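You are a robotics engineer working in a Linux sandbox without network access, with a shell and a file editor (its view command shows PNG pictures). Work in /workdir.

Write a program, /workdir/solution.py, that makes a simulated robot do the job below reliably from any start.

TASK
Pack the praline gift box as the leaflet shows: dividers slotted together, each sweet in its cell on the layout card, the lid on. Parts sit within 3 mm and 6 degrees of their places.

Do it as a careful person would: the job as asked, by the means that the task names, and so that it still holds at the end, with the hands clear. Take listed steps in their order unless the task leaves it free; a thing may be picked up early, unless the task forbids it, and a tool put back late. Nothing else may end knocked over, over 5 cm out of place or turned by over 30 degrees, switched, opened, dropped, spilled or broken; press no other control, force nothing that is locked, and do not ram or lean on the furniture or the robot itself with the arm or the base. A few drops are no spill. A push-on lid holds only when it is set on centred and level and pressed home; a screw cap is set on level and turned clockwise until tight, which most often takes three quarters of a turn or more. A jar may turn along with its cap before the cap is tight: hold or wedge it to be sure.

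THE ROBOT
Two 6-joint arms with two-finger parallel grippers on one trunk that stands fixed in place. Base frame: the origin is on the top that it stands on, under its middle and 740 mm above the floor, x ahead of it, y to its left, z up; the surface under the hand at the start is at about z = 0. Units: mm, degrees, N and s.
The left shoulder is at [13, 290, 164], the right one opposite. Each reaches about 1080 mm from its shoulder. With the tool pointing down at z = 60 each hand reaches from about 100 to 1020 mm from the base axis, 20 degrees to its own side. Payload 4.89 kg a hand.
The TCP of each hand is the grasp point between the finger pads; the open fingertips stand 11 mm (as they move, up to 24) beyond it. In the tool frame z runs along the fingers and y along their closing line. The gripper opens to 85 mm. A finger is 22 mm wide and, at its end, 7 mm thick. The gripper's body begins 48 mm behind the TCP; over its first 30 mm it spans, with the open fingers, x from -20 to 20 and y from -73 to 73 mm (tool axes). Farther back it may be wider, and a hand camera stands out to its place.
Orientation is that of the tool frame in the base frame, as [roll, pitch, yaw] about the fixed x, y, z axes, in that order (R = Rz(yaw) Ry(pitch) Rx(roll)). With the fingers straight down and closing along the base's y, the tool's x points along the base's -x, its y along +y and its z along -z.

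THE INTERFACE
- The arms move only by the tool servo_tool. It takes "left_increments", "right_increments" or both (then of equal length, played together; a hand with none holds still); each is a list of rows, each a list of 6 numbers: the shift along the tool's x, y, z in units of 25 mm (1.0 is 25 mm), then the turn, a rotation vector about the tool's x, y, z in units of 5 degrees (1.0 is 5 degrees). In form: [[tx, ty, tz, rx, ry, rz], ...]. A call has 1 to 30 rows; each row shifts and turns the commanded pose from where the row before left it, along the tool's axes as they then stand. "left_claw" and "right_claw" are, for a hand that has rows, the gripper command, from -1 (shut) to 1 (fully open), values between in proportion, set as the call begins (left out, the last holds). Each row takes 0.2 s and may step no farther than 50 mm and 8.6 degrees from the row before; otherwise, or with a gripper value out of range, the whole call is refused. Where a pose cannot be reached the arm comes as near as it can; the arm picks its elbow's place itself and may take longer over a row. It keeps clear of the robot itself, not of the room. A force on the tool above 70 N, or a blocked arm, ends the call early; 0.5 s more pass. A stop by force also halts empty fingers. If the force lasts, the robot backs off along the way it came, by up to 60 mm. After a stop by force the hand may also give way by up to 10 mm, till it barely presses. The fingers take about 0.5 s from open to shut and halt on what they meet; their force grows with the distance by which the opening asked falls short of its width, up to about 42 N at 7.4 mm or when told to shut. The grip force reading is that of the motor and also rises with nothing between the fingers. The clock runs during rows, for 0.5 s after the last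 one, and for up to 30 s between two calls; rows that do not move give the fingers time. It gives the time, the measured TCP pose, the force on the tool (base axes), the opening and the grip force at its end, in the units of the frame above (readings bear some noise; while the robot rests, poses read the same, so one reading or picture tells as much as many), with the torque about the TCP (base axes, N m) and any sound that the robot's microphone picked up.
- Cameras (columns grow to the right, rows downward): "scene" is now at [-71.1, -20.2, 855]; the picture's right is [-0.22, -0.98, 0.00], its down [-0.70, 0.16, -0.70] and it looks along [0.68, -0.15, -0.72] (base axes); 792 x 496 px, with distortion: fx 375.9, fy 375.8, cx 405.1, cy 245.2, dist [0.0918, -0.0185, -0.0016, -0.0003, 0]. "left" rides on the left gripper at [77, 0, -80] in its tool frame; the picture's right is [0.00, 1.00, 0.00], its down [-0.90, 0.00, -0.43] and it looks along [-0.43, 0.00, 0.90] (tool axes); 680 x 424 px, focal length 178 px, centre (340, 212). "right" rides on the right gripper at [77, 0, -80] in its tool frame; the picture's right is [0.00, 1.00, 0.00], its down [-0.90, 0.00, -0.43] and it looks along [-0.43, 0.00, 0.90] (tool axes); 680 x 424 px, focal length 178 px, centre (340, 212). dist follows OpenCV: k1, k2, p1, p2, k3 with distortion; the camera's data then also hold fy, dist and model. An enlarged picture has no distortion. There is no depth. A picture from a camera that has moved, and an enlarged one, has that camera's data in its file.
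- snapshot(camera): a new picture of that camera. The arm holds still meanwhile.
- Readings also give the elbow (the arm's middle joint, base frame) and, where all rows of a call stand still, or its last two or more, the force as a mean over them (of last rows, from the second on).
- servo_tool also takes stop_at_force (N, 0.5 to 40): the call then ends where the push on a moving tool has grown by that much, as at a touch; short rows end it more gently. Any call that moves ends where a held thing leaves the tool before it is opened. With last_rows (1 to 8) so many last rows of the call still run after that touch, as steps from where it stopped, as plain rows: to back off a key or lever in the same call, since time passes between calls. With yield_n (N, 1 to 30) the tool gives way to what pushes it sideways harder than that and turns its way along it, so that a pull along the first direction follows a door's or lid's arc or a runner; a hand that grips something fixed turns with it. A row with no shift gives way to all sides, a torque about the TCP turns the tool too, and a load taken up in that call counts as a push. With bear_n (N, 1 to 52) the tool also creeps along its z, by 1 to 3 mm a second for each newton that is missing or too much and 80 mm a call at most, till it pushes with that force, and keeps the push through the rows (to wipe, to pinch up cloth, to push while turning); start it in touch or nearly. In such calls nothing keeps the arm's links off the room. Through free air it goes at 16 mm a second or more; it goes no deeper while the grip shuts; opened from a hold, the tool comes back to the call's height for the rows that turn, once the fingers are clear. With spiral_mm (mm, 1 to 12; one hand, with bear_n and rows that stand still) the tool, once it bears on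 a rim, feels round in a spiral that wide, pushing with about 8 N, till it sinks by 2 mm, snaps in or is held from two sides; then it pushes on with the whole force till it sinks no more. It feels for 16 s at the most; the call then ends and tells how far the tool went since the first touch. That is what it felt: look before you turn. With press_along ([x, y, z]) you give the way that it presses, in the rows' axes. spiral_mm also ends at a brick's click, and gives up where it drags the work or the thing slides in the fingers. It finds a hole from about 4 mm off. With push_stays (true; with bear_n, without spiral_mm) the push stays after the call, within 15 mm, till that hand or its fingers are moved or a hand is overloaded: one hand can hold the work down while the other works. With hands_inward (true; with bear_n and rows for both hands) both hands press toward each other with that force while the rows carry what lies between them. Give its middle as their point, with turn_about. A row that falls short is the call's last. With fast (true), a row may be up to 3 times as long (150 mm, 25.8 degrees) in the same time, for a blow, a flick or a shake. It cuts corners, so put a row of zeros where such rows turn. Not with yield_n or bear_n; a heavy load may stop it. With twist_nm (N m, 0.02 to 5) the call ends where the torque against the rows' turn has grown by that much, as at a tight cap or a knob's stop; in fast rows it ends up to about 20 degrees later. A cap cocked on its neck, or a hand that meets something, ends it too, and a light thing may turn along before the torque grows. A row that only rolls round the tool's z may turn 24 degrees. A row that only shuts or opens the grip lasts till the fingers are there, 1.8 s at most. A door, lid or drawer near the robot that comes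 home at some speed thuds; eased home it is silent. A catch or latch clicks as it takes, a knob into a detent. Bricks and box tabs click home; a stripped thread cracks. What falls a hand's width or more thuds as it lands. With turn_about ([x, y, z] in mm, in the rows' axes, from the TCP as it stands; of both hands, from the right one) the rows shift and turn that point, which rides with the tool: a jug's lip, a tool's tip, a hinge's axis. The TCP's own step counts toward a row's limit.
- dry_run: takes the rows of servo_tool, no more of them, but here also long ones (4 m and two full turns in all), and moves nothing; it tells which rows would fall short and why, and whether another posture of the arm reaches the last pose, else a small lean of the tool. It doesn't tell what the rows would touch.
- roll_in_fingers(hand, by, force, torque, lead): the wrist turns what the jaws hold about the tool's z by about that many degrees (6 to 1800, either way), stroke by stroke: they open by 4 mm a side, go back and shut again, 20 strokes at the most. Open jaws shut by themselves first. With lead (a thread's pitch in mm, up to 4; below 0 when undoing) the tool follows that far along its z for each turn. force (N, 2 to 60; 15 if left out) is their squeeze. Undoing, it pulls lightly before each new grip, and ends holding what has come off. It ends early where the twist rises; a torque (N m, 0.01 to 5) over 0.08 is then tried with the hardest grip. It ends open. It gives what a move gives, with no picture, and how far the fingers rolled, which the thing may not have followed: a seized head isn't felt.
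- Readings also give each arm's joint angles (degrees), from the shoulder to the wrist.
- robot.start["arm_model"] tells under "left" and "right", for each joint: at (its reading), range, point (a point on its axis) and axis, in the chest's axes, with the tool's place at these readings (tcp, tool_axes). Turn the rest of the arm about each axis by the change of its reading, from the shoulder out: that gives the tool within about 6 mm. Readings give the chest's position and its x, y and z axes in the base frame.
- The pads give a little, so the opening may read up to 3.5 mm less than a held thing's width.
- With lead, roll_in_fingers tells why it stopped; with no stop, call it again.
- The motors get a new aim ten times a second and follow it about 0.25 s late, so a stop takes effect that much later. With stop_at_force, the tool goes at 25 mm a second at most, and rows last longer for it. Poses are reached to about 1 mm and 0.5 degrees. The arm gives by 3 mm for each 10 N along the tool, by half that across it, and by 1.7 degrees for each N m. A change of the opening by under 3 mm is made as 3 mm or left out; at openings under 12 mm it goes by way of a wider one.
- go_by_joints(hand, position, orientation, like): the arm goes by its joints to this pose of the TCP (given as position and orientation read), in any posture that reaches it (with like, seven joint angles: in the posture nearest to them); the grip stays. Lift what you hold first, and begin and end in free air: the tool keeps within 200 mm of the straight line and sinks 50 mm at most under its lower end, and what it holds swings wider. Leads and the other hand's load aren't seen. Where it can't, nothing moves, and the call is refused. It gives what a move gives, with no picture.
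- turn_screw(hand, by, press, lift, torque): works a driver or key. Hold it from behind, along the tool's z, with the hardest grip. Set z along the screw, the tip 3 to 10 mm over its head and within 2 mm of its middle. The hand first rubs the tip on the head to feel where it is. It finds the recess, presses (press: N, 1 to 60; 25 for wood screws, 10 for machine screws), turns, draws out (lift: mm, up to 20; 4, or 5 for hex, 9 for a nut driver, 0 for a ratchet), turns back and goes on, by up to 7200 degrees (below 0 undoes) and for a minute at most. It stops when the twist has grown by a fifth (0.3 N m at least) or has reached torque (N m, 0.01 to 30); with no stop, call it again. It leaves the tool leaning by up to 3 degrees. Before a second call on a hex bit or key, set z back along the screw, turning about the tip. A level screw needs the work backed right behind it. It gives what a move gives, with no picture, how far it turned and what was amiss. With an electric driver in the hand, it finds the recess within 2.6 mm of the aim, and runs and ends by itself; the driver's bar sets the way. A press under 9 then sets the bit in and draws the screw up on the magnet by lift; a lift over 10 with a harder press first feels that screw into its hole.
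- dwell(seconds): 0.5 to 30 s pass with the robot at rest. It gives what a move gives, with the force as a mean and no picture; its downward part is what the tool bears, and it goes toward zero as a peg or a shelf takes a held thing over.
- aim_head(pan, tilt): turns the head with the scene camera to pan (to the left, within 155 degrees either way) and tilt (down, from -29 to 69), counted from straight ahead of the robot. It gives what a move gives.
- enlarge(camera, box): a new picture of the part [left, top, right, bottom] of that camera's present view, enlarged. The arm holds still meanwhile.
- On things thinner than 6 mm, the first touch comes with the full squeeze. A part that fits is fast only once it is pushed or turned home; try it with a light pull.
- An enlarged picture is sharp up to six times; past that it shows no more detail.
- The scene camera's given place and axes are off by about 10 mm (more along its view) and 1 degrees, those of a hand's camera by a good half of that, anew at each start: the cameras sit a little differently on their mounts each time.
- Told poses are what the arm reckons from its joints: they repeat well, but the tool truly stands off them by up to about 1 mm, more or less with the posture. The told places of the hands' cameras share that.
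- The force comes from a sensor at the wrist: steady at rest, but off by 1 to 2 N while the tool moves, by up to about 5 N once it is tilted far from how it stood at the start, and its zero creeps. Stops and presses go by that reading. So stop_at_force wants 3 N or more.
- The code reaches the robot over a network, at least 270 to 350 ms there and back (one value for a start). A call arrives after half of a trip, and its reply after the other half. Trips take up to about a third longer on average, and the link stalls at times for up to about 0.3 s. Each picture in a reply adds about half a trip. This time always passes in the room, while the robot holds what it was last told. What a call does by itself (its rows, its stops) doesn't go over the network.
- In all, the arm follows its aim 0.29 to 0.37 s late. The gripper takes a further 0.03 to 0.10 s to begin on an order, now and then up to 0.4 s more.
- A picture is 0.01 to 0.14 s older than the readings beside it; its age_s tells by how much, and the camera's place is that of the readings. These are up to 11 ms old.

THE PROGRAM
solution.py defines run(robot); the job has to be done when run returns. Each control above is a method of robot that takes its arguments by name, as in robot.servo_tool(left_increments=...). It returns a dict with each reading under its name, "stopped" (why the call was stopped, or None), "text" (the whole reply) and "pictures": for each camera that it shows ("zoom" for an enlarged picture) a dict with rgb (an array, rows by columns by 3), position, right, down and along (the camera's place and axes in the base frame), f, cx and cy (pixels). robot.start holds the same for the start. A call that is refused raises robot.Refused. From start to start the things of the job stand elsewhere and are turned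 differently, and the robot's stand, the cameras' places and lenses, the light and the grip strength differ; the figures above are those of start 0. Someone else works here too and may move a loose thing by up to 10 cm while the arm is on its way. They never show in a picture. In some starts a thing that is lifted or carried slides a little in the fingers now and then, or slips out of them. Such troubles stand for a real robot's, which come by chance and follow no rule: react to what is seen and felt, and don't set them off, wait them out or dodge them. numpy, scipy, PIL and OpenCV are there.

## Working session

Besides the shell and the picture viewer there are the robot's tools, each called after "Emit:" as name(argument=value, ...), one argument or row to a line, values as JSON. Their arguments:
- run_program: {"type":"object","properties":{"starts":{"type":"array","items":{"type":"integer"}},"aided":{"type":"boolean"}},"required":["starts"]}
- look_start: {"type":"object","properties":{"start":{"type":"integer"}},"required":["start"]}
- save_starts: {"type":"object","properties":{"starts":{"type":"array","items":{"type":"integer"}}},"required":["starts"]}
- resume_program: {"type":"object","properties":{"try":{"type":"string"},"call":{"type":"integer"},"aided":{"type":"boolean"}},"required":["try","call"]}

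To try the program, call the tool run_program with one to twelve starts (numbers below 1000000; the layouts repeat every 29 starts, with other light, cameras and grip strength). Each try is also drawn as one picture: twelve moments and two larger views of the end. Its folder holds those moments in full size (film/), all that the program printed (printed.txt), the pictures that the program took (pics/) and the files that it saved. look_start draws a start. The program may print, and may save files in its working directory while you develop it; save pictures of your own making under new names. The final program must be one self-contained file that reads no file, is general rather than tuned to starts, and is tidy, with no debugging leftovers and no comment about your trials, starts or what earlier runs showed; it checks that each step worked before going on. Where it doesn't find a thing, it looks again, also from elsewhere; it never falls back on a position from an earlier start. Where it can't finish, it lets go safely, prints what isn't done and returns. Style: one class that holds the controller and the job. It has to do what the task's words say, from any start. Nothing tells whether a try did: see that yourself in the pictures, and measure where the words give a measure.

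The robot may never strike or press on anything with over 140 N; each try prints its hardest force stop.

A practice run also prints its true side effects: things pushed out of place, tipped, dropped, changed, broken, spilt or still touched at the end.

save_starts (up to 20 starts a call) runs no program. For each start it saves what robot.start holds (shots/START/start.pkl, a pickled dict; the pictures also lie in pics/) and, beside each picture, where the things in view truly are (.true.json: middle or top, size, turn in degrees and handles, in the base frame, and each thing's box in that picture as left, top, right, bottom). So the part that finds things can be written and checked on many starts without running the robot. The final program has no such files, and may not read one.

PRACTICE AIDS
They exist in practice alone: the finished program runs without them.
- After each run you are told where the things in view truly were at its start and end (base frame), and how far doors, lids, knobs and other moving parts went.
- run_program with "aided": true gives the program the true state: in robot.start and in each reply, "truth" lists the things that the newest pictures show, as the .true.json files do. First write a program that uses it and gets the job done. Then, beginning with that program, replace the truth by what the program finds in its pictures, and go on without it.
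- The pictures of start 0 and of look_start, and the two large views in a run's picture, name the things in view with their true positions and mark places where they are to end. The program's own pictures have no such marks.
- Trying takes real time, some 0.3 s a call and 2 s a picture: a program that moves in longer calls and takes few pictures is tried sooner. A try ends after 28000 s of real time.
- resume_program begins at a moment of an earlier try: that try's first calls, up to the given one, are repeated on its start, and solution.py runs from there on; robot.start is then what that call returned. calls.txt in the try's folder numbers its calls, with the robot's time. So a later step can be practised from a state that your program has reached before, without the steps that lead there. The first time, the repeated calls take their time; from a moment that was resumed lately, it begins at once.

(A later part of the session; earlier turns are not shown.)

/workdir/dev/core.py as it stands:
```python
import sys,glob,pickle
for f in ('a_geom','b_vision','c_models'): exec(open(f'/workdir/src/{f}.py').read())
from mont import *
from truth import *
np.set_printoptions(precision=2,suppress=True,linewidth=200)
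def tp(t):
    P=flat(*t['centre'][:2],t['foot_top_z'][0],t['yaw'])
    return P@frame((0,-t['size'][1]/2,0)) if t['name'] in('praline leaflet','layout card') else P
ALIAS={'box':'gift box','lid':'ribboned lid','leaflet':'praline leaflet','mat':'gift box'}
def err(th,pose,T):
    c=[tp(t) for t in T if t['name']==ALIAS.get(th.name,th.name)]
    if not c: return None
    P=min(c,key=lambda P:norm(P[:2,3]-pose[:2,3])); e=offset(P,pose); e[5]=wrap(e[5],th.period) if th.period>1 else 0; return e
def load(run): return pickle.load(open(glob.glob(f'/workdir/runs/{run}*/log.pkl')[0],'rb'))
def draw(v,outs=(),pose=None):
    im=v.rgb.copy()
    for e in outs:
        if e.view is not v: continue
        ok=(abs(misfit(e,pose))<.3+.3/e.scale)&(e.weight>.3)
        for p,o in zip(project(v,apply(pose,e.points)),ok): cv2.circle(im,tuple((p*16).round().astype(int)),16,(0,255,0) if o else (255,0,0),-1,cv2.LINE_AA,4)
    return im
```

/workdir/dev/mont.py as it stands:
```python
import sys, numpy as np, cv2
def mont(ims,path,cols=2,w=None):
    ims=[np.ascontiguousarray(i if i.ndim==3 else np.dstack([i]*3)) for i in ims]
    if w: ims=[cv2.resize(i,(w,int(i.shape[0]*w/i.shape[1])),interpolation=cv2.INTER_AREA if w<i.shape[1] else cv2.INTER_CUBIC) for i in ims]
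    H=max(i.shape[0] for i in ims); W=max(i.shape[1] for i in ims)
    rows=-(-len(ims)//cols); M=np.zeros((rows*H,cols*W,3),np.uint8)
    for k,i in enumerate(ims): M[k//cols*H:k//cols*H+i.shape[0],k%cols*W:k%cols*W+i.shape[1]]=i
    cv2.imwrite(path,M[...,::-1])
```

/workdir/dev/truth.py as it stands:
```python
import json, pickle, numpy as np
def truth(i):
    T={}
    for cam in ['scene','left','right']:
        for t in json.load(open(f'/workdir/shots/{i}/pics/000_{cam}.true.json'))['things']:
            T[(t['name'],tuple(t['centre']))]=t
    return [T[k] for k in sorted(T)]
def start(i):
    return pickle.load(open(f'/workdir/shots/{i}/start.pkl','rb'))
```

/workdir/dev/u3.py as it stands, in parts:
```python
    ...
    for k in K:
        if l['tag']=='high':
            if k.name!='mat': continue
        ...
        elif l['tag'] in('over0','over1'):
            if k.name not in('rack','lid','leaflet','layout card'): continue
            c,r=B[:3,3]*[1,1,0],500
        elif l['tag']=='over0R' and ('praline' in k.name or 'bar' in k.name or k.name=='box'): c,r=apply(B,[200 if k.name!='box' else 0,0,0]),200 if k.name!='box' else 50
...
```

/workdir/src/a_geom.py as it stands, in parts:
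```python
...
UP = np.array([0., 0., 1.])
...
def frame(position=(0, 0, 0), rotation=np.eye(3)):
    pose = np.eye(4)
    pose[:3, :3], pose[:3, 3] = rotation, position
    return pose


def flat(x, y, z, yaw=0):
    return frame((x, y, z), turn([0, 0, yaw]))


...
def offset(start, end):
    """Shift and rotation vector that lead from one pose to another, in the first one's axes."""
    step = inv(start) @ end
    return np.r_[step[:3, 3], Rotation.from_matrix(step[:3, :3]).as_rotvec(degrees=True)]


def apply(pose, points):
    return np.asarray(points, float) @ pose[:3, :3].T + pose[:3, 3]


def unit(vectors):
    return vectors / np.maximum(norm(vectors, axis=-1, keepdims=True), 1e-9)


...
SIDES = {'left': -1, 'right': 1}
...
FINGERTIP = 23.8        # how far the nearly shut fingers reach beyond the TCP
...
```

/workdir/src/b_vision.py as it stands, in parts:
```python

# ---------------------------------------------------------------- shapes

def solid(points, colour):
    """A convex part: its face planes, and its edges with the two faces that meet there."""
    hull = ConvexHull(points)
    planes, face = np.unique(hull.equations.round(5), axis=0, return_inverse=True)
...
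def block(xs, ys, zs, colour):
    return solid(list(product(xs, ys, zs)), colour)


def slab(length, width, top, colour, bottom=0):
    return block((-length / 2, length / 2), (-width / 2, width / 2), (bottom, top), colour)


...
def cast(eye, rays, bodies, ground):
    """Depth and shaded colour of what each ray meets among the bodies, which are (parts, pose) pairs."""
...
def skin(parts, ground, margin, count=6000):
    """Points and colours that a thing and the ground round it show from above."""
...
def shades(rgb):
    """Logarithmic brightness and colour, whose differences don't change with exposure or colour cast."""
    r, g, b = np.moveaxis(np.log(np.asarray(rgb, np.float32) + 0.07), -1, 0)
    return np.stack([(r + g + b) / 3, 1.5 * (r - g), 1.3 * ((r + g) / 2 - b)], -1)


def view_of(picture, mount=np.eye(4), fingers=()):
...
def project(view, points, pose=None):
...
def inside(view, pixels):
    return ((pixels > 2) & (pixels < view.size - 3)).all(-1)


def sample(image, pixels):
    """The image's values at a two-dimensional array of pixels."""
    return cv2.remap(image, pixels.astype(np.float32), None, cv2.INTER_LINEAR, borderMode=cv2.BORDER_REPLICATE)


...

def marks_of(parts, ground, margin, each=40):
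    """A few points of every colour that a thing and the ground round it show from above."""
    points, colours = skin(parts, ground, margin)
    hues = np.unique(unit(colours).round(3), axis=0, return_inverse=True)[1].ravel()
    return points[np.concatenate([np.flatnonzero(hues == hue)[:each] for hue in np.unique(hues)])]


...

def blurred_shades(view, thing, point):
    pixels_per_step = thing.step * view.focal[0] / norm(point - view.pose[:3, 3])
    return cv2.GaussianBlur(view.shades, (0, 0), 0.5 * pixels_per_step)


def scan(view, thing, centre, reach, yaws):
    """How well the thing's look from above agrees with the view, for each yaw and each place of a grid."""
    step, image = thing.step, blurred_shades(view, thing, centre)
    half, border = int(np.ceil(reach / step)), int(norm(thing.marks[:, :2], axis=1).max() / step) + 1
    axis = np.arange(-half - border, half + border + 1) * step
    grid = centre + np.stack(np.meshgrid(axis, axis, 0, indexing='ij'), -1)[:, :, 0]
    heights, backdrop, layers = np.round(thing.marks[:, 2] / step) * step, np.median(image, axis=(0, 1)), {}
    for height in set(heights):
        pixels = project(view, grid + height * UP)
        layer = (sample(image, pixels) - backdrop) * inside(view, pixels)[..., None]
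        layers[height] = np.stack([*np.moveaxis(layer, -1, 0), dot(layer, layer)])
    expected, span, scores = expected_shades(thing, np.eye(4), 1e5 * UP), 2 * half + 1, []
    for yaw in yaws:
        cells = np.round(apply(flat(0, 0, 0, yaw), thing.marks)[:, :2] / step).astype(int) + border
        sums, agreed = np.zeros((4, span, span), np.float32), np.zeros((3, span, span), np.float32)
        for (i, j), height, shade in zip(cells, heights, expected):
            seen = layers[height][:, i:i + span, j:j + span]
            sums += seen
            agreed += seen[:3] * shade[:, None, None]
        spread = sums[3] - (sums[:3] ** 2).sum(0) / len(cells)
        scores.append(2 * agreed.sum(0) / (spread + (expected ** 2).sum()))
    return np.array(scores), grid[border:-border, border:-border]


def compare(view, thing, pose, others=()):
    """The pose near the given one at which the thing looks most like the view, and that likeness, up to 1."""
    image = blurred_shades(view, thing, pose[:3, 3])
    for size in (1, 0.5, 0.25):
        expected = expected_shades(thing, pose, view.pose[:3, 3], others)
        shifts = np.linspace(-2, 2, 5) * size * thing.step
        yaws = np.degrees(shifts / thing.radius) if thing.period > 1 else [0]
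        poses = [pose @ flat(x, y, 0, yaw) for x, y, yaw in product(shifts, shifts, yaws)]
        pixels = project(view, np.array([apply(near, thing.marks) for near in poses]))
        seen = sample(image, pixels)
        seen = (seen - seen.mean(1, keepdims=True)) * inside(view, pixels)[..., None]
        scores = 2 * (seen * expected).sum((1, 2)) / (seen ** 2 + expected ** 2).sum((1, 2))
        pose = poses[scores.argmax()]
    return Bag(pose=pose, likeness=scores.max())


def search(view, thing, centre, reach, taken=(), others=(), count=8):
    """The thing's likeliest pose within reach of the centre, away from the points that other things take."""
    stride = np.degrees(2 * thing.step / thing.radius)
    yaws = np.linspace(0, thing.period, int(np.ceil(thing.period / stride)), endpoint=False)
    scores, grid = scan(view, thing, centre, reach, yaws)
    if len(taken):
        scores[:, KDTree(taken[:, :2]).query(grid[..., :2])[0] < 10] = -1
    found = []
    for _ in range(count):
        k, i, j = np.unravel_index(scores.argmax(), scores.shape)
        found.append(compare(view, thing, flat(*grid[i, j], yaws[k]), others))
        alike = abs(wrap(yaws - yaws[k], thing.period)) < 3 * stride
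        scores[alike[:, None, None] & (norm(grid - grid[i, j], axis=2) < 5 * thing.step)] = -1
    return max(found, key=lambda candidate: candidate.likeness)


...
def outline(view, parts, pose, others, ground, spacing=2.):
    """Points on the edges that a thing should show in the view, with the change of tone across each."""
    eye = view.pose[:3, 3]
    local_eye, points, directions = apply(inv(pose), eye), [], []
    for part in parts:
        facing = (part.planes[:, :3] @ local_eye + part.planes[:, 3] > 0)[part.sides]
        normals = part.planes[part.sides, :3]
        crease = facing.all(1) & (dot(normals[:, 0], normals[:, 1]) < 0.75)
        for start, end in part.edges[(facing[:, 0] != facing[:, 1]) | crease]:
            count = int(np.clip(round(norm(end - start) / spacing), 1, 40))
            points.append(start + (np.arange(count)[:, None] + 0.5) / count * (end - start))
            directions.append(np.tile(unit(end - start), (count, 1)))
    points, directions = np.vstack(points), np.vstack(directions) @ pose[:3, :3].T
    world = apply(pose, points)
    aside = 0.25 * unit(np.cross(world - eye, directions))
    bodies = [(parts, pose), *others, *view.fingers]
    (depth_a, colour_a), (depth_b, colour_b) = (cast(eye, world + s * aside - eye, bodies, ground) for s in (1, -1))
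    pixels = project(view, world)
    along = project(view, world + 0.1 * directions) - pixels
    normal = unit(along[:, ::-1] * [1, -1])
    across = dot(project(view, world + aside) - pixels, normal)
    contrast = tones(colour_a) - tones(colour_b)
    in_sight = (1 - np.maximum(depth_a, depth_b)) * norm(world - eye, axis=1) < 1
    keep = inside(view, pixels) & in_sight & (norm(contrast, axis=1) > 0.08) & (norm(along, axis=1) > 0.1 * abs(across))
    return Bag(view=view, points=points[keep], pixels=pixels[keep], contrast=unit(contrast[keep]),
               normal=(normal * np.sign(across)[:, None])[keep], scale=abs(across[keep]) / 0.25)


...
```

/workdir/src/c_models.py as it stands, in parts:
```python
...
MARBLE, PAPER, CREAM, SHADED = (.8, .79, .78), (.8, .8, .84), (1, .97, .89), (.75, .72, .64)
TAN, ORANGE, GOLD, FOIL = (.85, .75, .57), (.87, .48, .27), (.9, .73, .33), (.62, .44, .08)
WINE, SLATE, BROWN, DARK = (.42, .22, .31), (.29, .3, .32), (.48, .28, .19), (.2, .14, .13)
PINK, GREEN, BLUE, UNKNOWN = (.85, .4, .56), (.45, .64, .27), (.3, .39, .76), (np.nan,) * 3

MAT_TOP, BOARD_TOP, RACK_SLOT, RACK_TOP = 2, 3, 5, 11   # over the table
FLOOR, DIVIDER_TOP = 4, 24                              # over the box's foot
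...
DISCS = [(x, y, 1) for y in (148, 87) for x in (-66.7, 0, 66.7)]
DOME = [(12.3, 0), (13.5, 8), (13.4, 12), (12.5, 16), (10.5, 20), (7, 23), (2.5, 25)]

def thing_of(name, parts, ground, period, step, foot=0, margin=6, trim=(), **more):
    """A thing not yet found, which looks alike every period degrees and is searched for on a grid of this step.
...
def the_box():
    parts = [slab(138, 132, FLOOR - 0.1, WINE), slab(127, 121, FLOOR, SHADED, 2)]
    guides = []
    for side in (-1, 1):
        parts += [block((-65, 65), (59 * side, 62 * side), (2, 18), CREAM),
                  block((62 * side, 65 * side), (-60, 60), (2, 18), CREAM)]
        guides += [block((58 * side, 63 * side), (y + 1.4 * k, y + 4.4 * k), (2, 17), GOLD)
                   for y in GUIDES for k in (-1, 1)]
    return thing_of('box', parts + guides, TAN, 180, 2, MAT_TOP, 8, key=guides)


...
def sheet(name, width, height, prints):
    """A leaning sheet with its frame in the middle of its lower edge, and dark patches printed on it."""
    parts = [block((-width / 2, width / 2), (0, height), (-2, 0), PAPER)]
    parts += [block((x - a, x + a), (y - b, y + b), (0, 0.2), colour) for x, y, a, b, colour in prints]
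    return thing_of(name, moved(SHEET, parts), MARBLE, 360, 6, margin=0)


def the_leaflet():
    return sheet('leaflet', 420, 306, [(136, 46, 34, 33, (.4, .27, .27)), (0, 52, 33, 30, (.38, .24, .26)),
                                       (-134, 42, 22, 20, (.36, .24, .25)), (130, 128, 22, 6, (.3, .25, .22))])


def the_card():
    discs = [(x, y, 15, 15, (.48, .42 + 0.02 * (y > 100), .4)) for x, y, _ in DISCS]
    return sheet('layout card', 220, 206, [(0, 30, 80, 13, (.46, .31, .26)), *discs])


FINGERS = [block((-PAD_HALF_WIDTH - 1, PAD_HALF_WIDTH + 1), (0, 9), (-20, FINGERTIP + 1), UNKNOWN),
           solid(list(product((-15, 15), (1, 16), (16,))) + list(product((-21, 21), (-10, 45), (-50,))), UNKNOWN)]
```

View /workdir/dev/a.png

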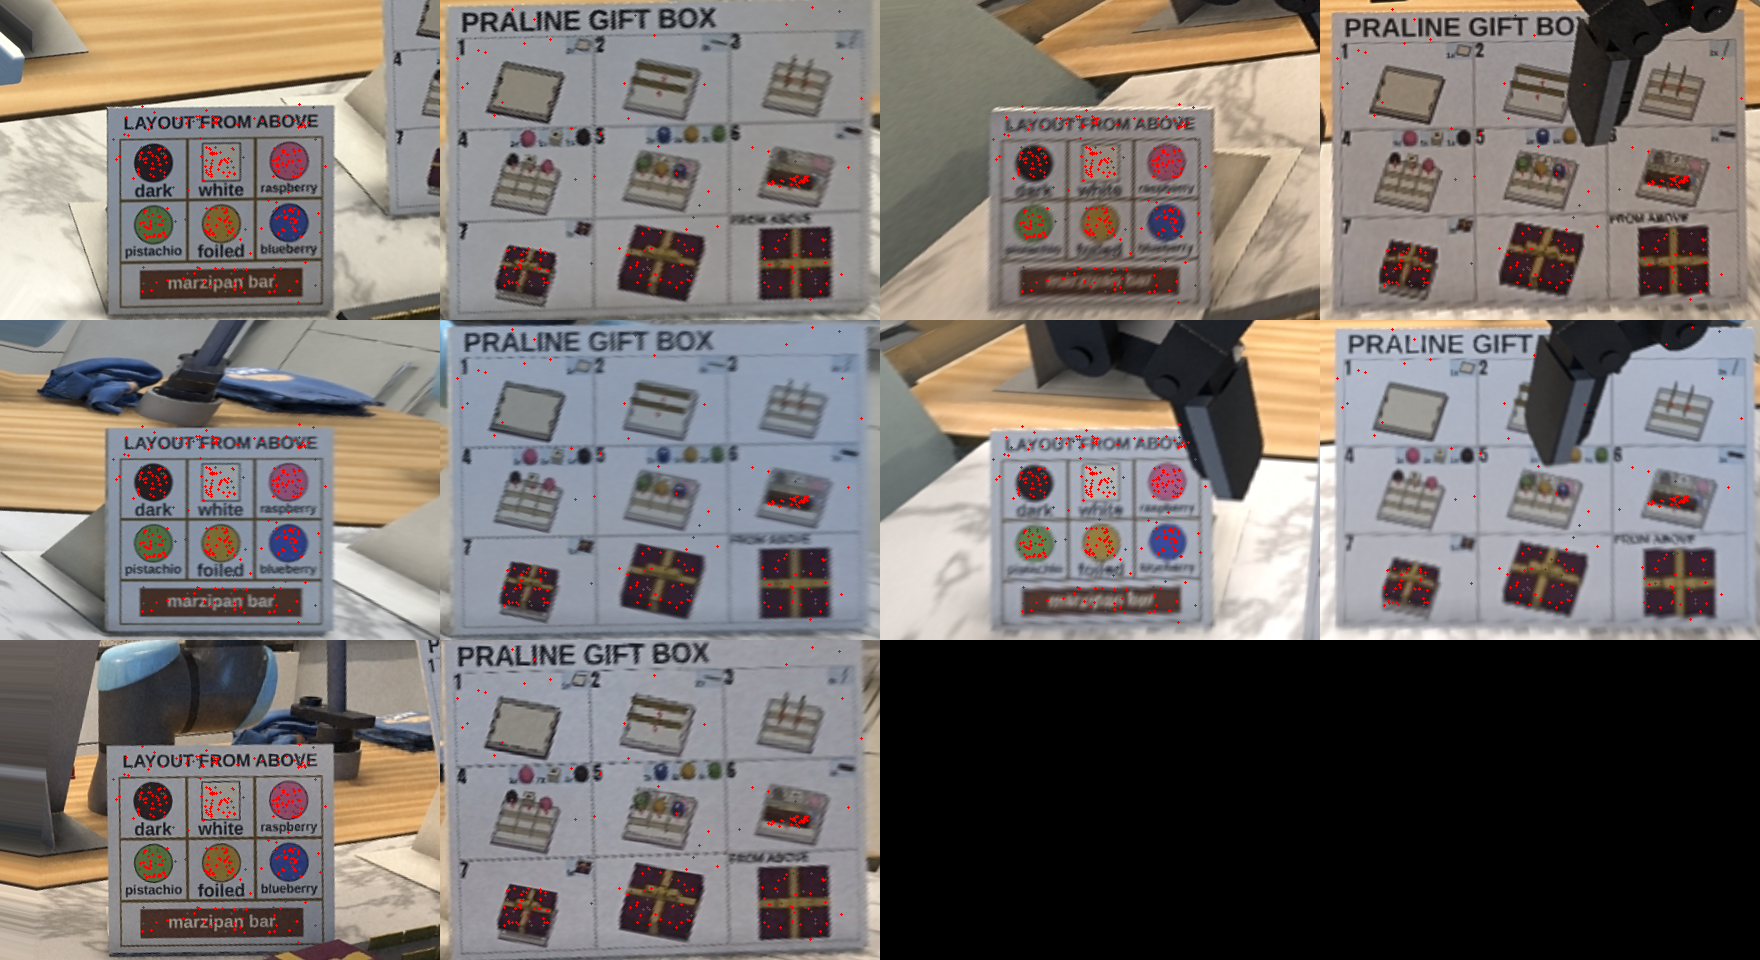

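```bash
cd /workdir && python3 - <<'E'
s=open('src/b_vision.py').read()
a=s.index("def marks_of("); b=s.index("def blurred_shades(")
s=s[:a]+'''def marks_of(parts, ground, margin, count=140):
    """Points of every colour that a thing and the ground round it show from above; rare colours get a fair share."""
    points, colours = skin(parts, ground, margin)
    _, hues, areas = np.unique(unit(colours).round(3), axis=0, return_inverse=True, return_counts=True)
    shares = (count * areas ** 0.4 / (areas ** 0.4).sum()).astype(int)
    return np.vstack([points[hues.ravel() == hue][:share] for hue, share in enumerate(shares)])


def expected_shades(thing, pose, eye):
    """What the eye should see at the thing's marks, blurred by the step of the search."""
    jitter = np.array(list(product((-0.7, 0, 0.7), (-0.7, 0, 0.7), (0,)))) * thing.step
    rays = apply(pose, thing.marks + jitter[:, None]).reshape(-1, 3) - eye
    return shades(cast(eye, rays, [(thing.looks, pose)], thing.ground)[1]).reshape(len(jitter), -1, 3).mean(0)


'''+s[b:]
s=s.replace('''    expected, span, scores = expected_shades(thing, np.eye(4), 1e5 * UP), 2 * half + 1, []
''','''    expected, span, scores = expected_shades(thing, np.eye(4), 1e5 * UP), 2 * half + 1, []
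    expected -= expected.mean(0)
''')
a=s.index("def compare("); b=s.index("def search(")
s=s[:a]+'''def compare(view, thing, pose, others=()):
    """The pose near the given one at which the thing looks most like the view, and that likeness, up to 1."""
    image, eye = blurred_shades(view, thing, pose[:3, 3]), view.pose[:3, 3]
    lifted = apply(pose, thing.marks) + 4 * UP
    shown = (cast(eye, lifted - eye, [*others, *view.fingers], UNKNOWN)[0] > 1) & inside(view, project(view, lifted))
    if shown.mean() < 0.3:
        return Bag(pose=pose, likeness=0)
    for size in (1, 0.5, 0.25):
        expected = expected_shades(thing, pose, eye)[shown]
        shifts = np.linspace(-2, 2, 5) * size * thing.step
        yaws = np.degrees(shifts / thing.radius) if thing.period > 1 else [0]
        poses = [pose @ flat(x, y, 0, yaw) for x, y, yaw in product(shifts, shifts, yaws)]
        seen = sample(image, project(view, np.array([apply(near, thing.marks[shown]) for near in poses])))
        seen, expected = seen - seen.mean(1, keepdims=True), expected - expected.mean(0)
        scores = 2 * (seen * expected).sum((1, 2)) / (seen ** 2 + expected ** 2 + 1e-4).sum((1, 2))
        pose = poses[scores.argmax()]
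    return Bag(pose=pose, likeness=scores.max() * min(1, 0.35 + shown.mean()))


'''+s[b:]
s=s.replace('''            count = int(np.clip(round(norm(end - start) / spacing), 1, 40))''','''            count = int(np.clip(round(norm(end - start) / spacing), 3 if len(part.edges) <= 12 else 1, 40))''')
s=s.replace('''# ---------------------------------------------------------------- shapes
''','''# ---------------------------------------------------------------- shapes

UNKNOWN = (np.nan,) * 3     # the colour of a part that only hides others

''')
open('src/b_vision.py','w').write(s)

s=open('src/c_models.py').read()
s=s.replace("PINK, GREEN, BLUE, UNKNOWN = (.85, .4, .56), (.45, .64, .27), (.3, .39, .76), (np.nan,) * 3","PINK, GREEN, BLUE = (.85, .4, .56), (.45, .64, .27), (.3, .39, .76)")
s=s.replace("DOME = [","""LAYOUT = {'dark praline': DARK, 'white praline': CREAM, 'raspberry praline': PINK,
          'pistachio praline': GREEN, 'foiled praline': GOLD, 'blueberry praline': BLUE}
DOME = [""")
s=s.replace("return thing_of('box', parts + guides, TAN, 180, 2, MAT_TOP, 8, key=guides)","""rim = [slab(146, 140, 0.5, (.6, .52, .4)), slab(96, 90, FLOOR + 0.1, CREAM)]
    return thing_of('box', parts + guides, TAN, 180, 3, MAT_TOP, 10, rim, key=guides)""")
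a=s.index("def the_leaflet"); 
s=s[:a]+'''def the_leaflet():
    lids = [(136, 46, 34, 34, WINE), (0, 52, 34, 31, WINE), (-134, 42, 22, 20, WINE), (130, 128, 22, 6, DARK)]
    ribbons = [(136, 46, 34, 4, GOLD), (136, 46, 4, 34, GOLD), (0, 56, 34, 4, GOLD), (0, 52, 4, 31, GOLD)]
    return sheet('leaflet', 420, 306, lids + ribbons)


def the_card():
    discs = [(x, y, 16, 16, colour) for (x, y, _), colour in zip(DISCS, LAYOUT.values())]
    return sheet('layout card', 220, 206, [(0, 30, 80, 13, BROWN), (0, 188, 95, 6, (.5, .5, .53)), *discs])


def gripper(gap):
    """What the fingers hide from the hand camera at this opening, in the tool frame."""
    tip, parts = FINGERTIP - 13 * (max(gap - 20, 0) / 65) ** 2, []
    for side in (-1, 1):
        pad, knuckle = side * (gap / 2 + np.array([-0.5, 9])), side * (gap / 2 + np.array([0, 17]))
        parts += [block((-12, 12), pad, (tip - 40, tip + 1), UNKNOWN),
                  solid([*product((-15, 15), knuckle, [tip - 8]), *product((-22, 22), (0, 75 * side), [-60])], UNKNOWN)]
    return parts
'''
s=s.replace('''    parts += [block((x - a, x + a), (y - b, y + b), (0, 0.2), colour) for x, y, a, b, colour in prints]''','''    parts += [block((x - a, x + a), (y - b, y + b), (0, 0.1 + 0.01 * k), colour)
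              for k, (x, y, a, b, colour) in enumerate(prints)]''')
open('src/c_models.py','w').write(s)
s=open('dev/u3.py').read()
s=s.replace("if k.name not in('rack','lid','leaflet','layout card'): continue\n            c,r=B[:3,3]*[1,1,0],500","if 'divider' in k.name or k.name=='mat': continue\n            c,r=B[:3,3]*[1,1,0]+k.foot*UP,(100 if k.name=='box' else 380 if hasattr(k,'soft') and k.soft else 500)")
s=s.replace("if l['tag']=='high':","if l['tag'][-1] in 'LR': continue\n        if l['tag']=='high':")
open('dev/u3.py','w').write(s)
E
cd dev && python3 u3.py | grep -v ': $' | sed 's/([0-9.]*s)//g'; python3 - <<'E'
from core import *
for i in range(0,29,4):
    s=start(i)
    for h in SIDES:
        p=s['pictures'][h]; P=frame(s[h+'_position'],Rotation.from_euler('xyz',s[h+'_orientation'],degrees=True).as_matrix())
        print(i,h,offset(P,view_of(p).told).round(1),p['f'],p['cx'],p['cy'],p['rgb'].shape,p.get('dist'))
E
```

```text
0.23646831512451172 [('mat', 138, 472), ('box', 137, 848), ('rack', 139, 268), ('lid', 137, 580), ('leaflet', 138, 752), ('layout card', 136, 716), ('marzipan bar', 139, 364), ('raspberry praline', 139, 120), ('pistachio praline', 139, 216), ('blueberry praline', 139, 152), ('dark praline', 139, 120), ('foiled praline', 139, 120), ('white praline', 139, 204), ('long divider', 139, 236), ('short divider', 139, 204)]
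018_start32 high left:  mat 0.77 [-5. -9. -2.] 
018_start32 high right:  mat 0.83 [  1. -17.  -2.] 
018_start32 high scene:  mat 0.76 [16. -2. -2.] 
018_start32 over0 left:  box 0.65 [ 2. -8. -1.]  rack 0.81   lid 0.93 [10.  7.  1.]  leafle 0.58 [131.  28. 174.]  layout 0.76 [ 4. -0. -1.]  marzip 0.58 [-601.  135.   -0.]  raspbe 0.88 [-3.  1.  0.]  pistac 0.84 [-2.  3.  0.]  bluebe 0.87 [ -1.   1. -10.]  dark p 0.92 [  -5. -370.    0.]  foiled 0.83 [-0.  1.  0.]  white  0.83 [ 2.  2. -4.] 
018_start32 over1 left:  box 0.64 [-4. -5.  2.]  rack 0.80   lid 0.95 [2. 1. 1.]  leafle 0.71 [-8. -3. -0.]  layout 0.91 [-1. -3. -1.]  marzip 0.59 [-594.  130.   -5.]  raspbe 0.87 [-12.  -2.   0.]  pistac 0.85 [-10.   6.   0.]  bluebe 0.86 [-8. -1. 15.]  dark p 0.89 [-8. -0.  0.]  foiled 0.78 [-7. -0.  0.]  white  0.83 [ -5.   2. -10.] 
018_start35 high left:  mat 0.67 [-7. -3. -0.] 
018_start35 high right:  mat 0.48 [-6. -2. -2.] 
018_start35 high scene:  mat 0.51 [-3. -9. -1.] 
018_start35 over0 left:  box 0.63 [-1. -0. -6.]  rack 0.84   lid 0.91 [ 0.  1. -0.]  leafle 0.59 [-4.  4. -0.]  layout 0.44 [-121.  -88. -161.]  marzip 0.70 [-331. -371.   13.]  raspbe 0.86 [-6.  3.  0.]  pistac 0.83 [-7.  4.  0.]  bluebe 0.84 [-3.  3. -5.]  dark p 0.86 [-5.  1.  0.]  foiled 0.78 [-5.  1.  0.]  white  0.70 [ 45. 123.  20.] 
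018_start35 over1 left:  box 0.67 [ 1. -2. -1.]  rack 0.85   lid 0.92 [ 2. -7. -1.]  leafle 0.77 [-4. -5.  0.]  layout 0.87 [-2. -7. -0.]  marzip 0.68 [-1. -3.  1.]  raspbe 0.85 [-4. -4.  0.]  pistac 0.82 [-4. -3.  0.]  bluebe 0.83 [  1.  -3. -11.]  dark p 0.89 [-427.  245.    0.]  foiled 0.84 [-482.  185.    0.]  white  0.72 [-196.  283.  -44.] 
018_start29 high left:  mat 0.77 [-9. -0. -1.] 
018_start29 high right:  mat 0.55 [ 0.  5. -0.] 
018_start29 high scene:  mat 0.36 [ 6. 10.  0.] 
018_start29 over0 right:  box 0.65 [-3. -9. -2.]  rack 0.78   lid 0.89 [ 7. -9.  0.]  leafle 0.48 [-442. -147.   -5.]  layout 0.45 [  61.  -98. -150.]  marzip 0.34 [ 101. -338.   -4.]  raspbe 0.88 [-13. -12.   0.]  pistac 0.81 [-13. -11.   0.]  bluebe 0.88 [ -9. -10.   5.]  dark p 0.85 [ -9. -14.   0.]  foiled 0.80 [-10. -11.   0.]  white  0.77 [-10.  -7.  13.] 
0 left [ 77.4   0.5 -80.4 -20.  -19.9  88.5] 178.1 340.0 212.0 (424, 680, 3) None
0 right [ 76.7  -0.1 -79.1 -20.  -19.9  88.6] 178.1 340.0 212.0 (424, 680, 3) None
4 left [ 76.7  -1.  -80.7 -20.  -20.   88.3] 178.1 340.0 212.0 (424, 680, 3) None
4 right [ 77.2   0.6 -79.3 -20.  -20.   88.4] 178.1 340.0 212.0 (424, 680, 3) None
8 left [ 76.1   0.1 -80.9 -19.9 -20.   88.4] 178.1 340.0 212.0 (424, 680, 3) None
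8 right [ 77.4   0.2 -79.2 -19.9 -20.1  88.4] 178.1 340.0 212.0 (424, 680, 3) None
12 left [ 75.8  -0.2 -80.9 -19.9 -20.   88.4] 178.1 340.0 212.0 (424, 680, 3) None
12 right [ 77.5   0.2 -79.3 -19.9 -19.9  88.4] 178.1 340.0 212.0 (424, 680, 3) None
16 left [ 76.2   0.4 -80.6 -19.8 -20.   88.4] 178.1 340.0 212.0 (424, 680, 3) None
16 right [ 77.3  -0.3 -78.7 -19.9 -20.   88.3] 178.1 340.0 212.0 (424, 680, 3) None
20 left [ 76.9  -0.6 -80.6 -20.1 -20.1  88.3] 178.1 340.0 212.0 (424, 680, 3) None
20 right [ 76.9   0.  -79.4 -20.1 -20.   88.3] 178.1 340.0 212.0 (424, 680, 3) None
24 left [ 77.2   0.9 -80.4 -20.  -20.   88.5] 178.1 340.0 212.0 (424, 680, 3) None
24 right [ 76.9  -0.3 -79.5 -20.1 -20.   88.5] 178.1 340.0 212.0 (424, 680, 3) None
28 left [ 77.6   0.1 -80.8 -20.  -20.   88.4] 178.1 340.0 212.0 (424, 680, 3) None
28 right [ 76.8  -0.2 -79.3 -20.1 -20.   88.4] 178.1 340.0 212.0 (424, 680, 3) None
```

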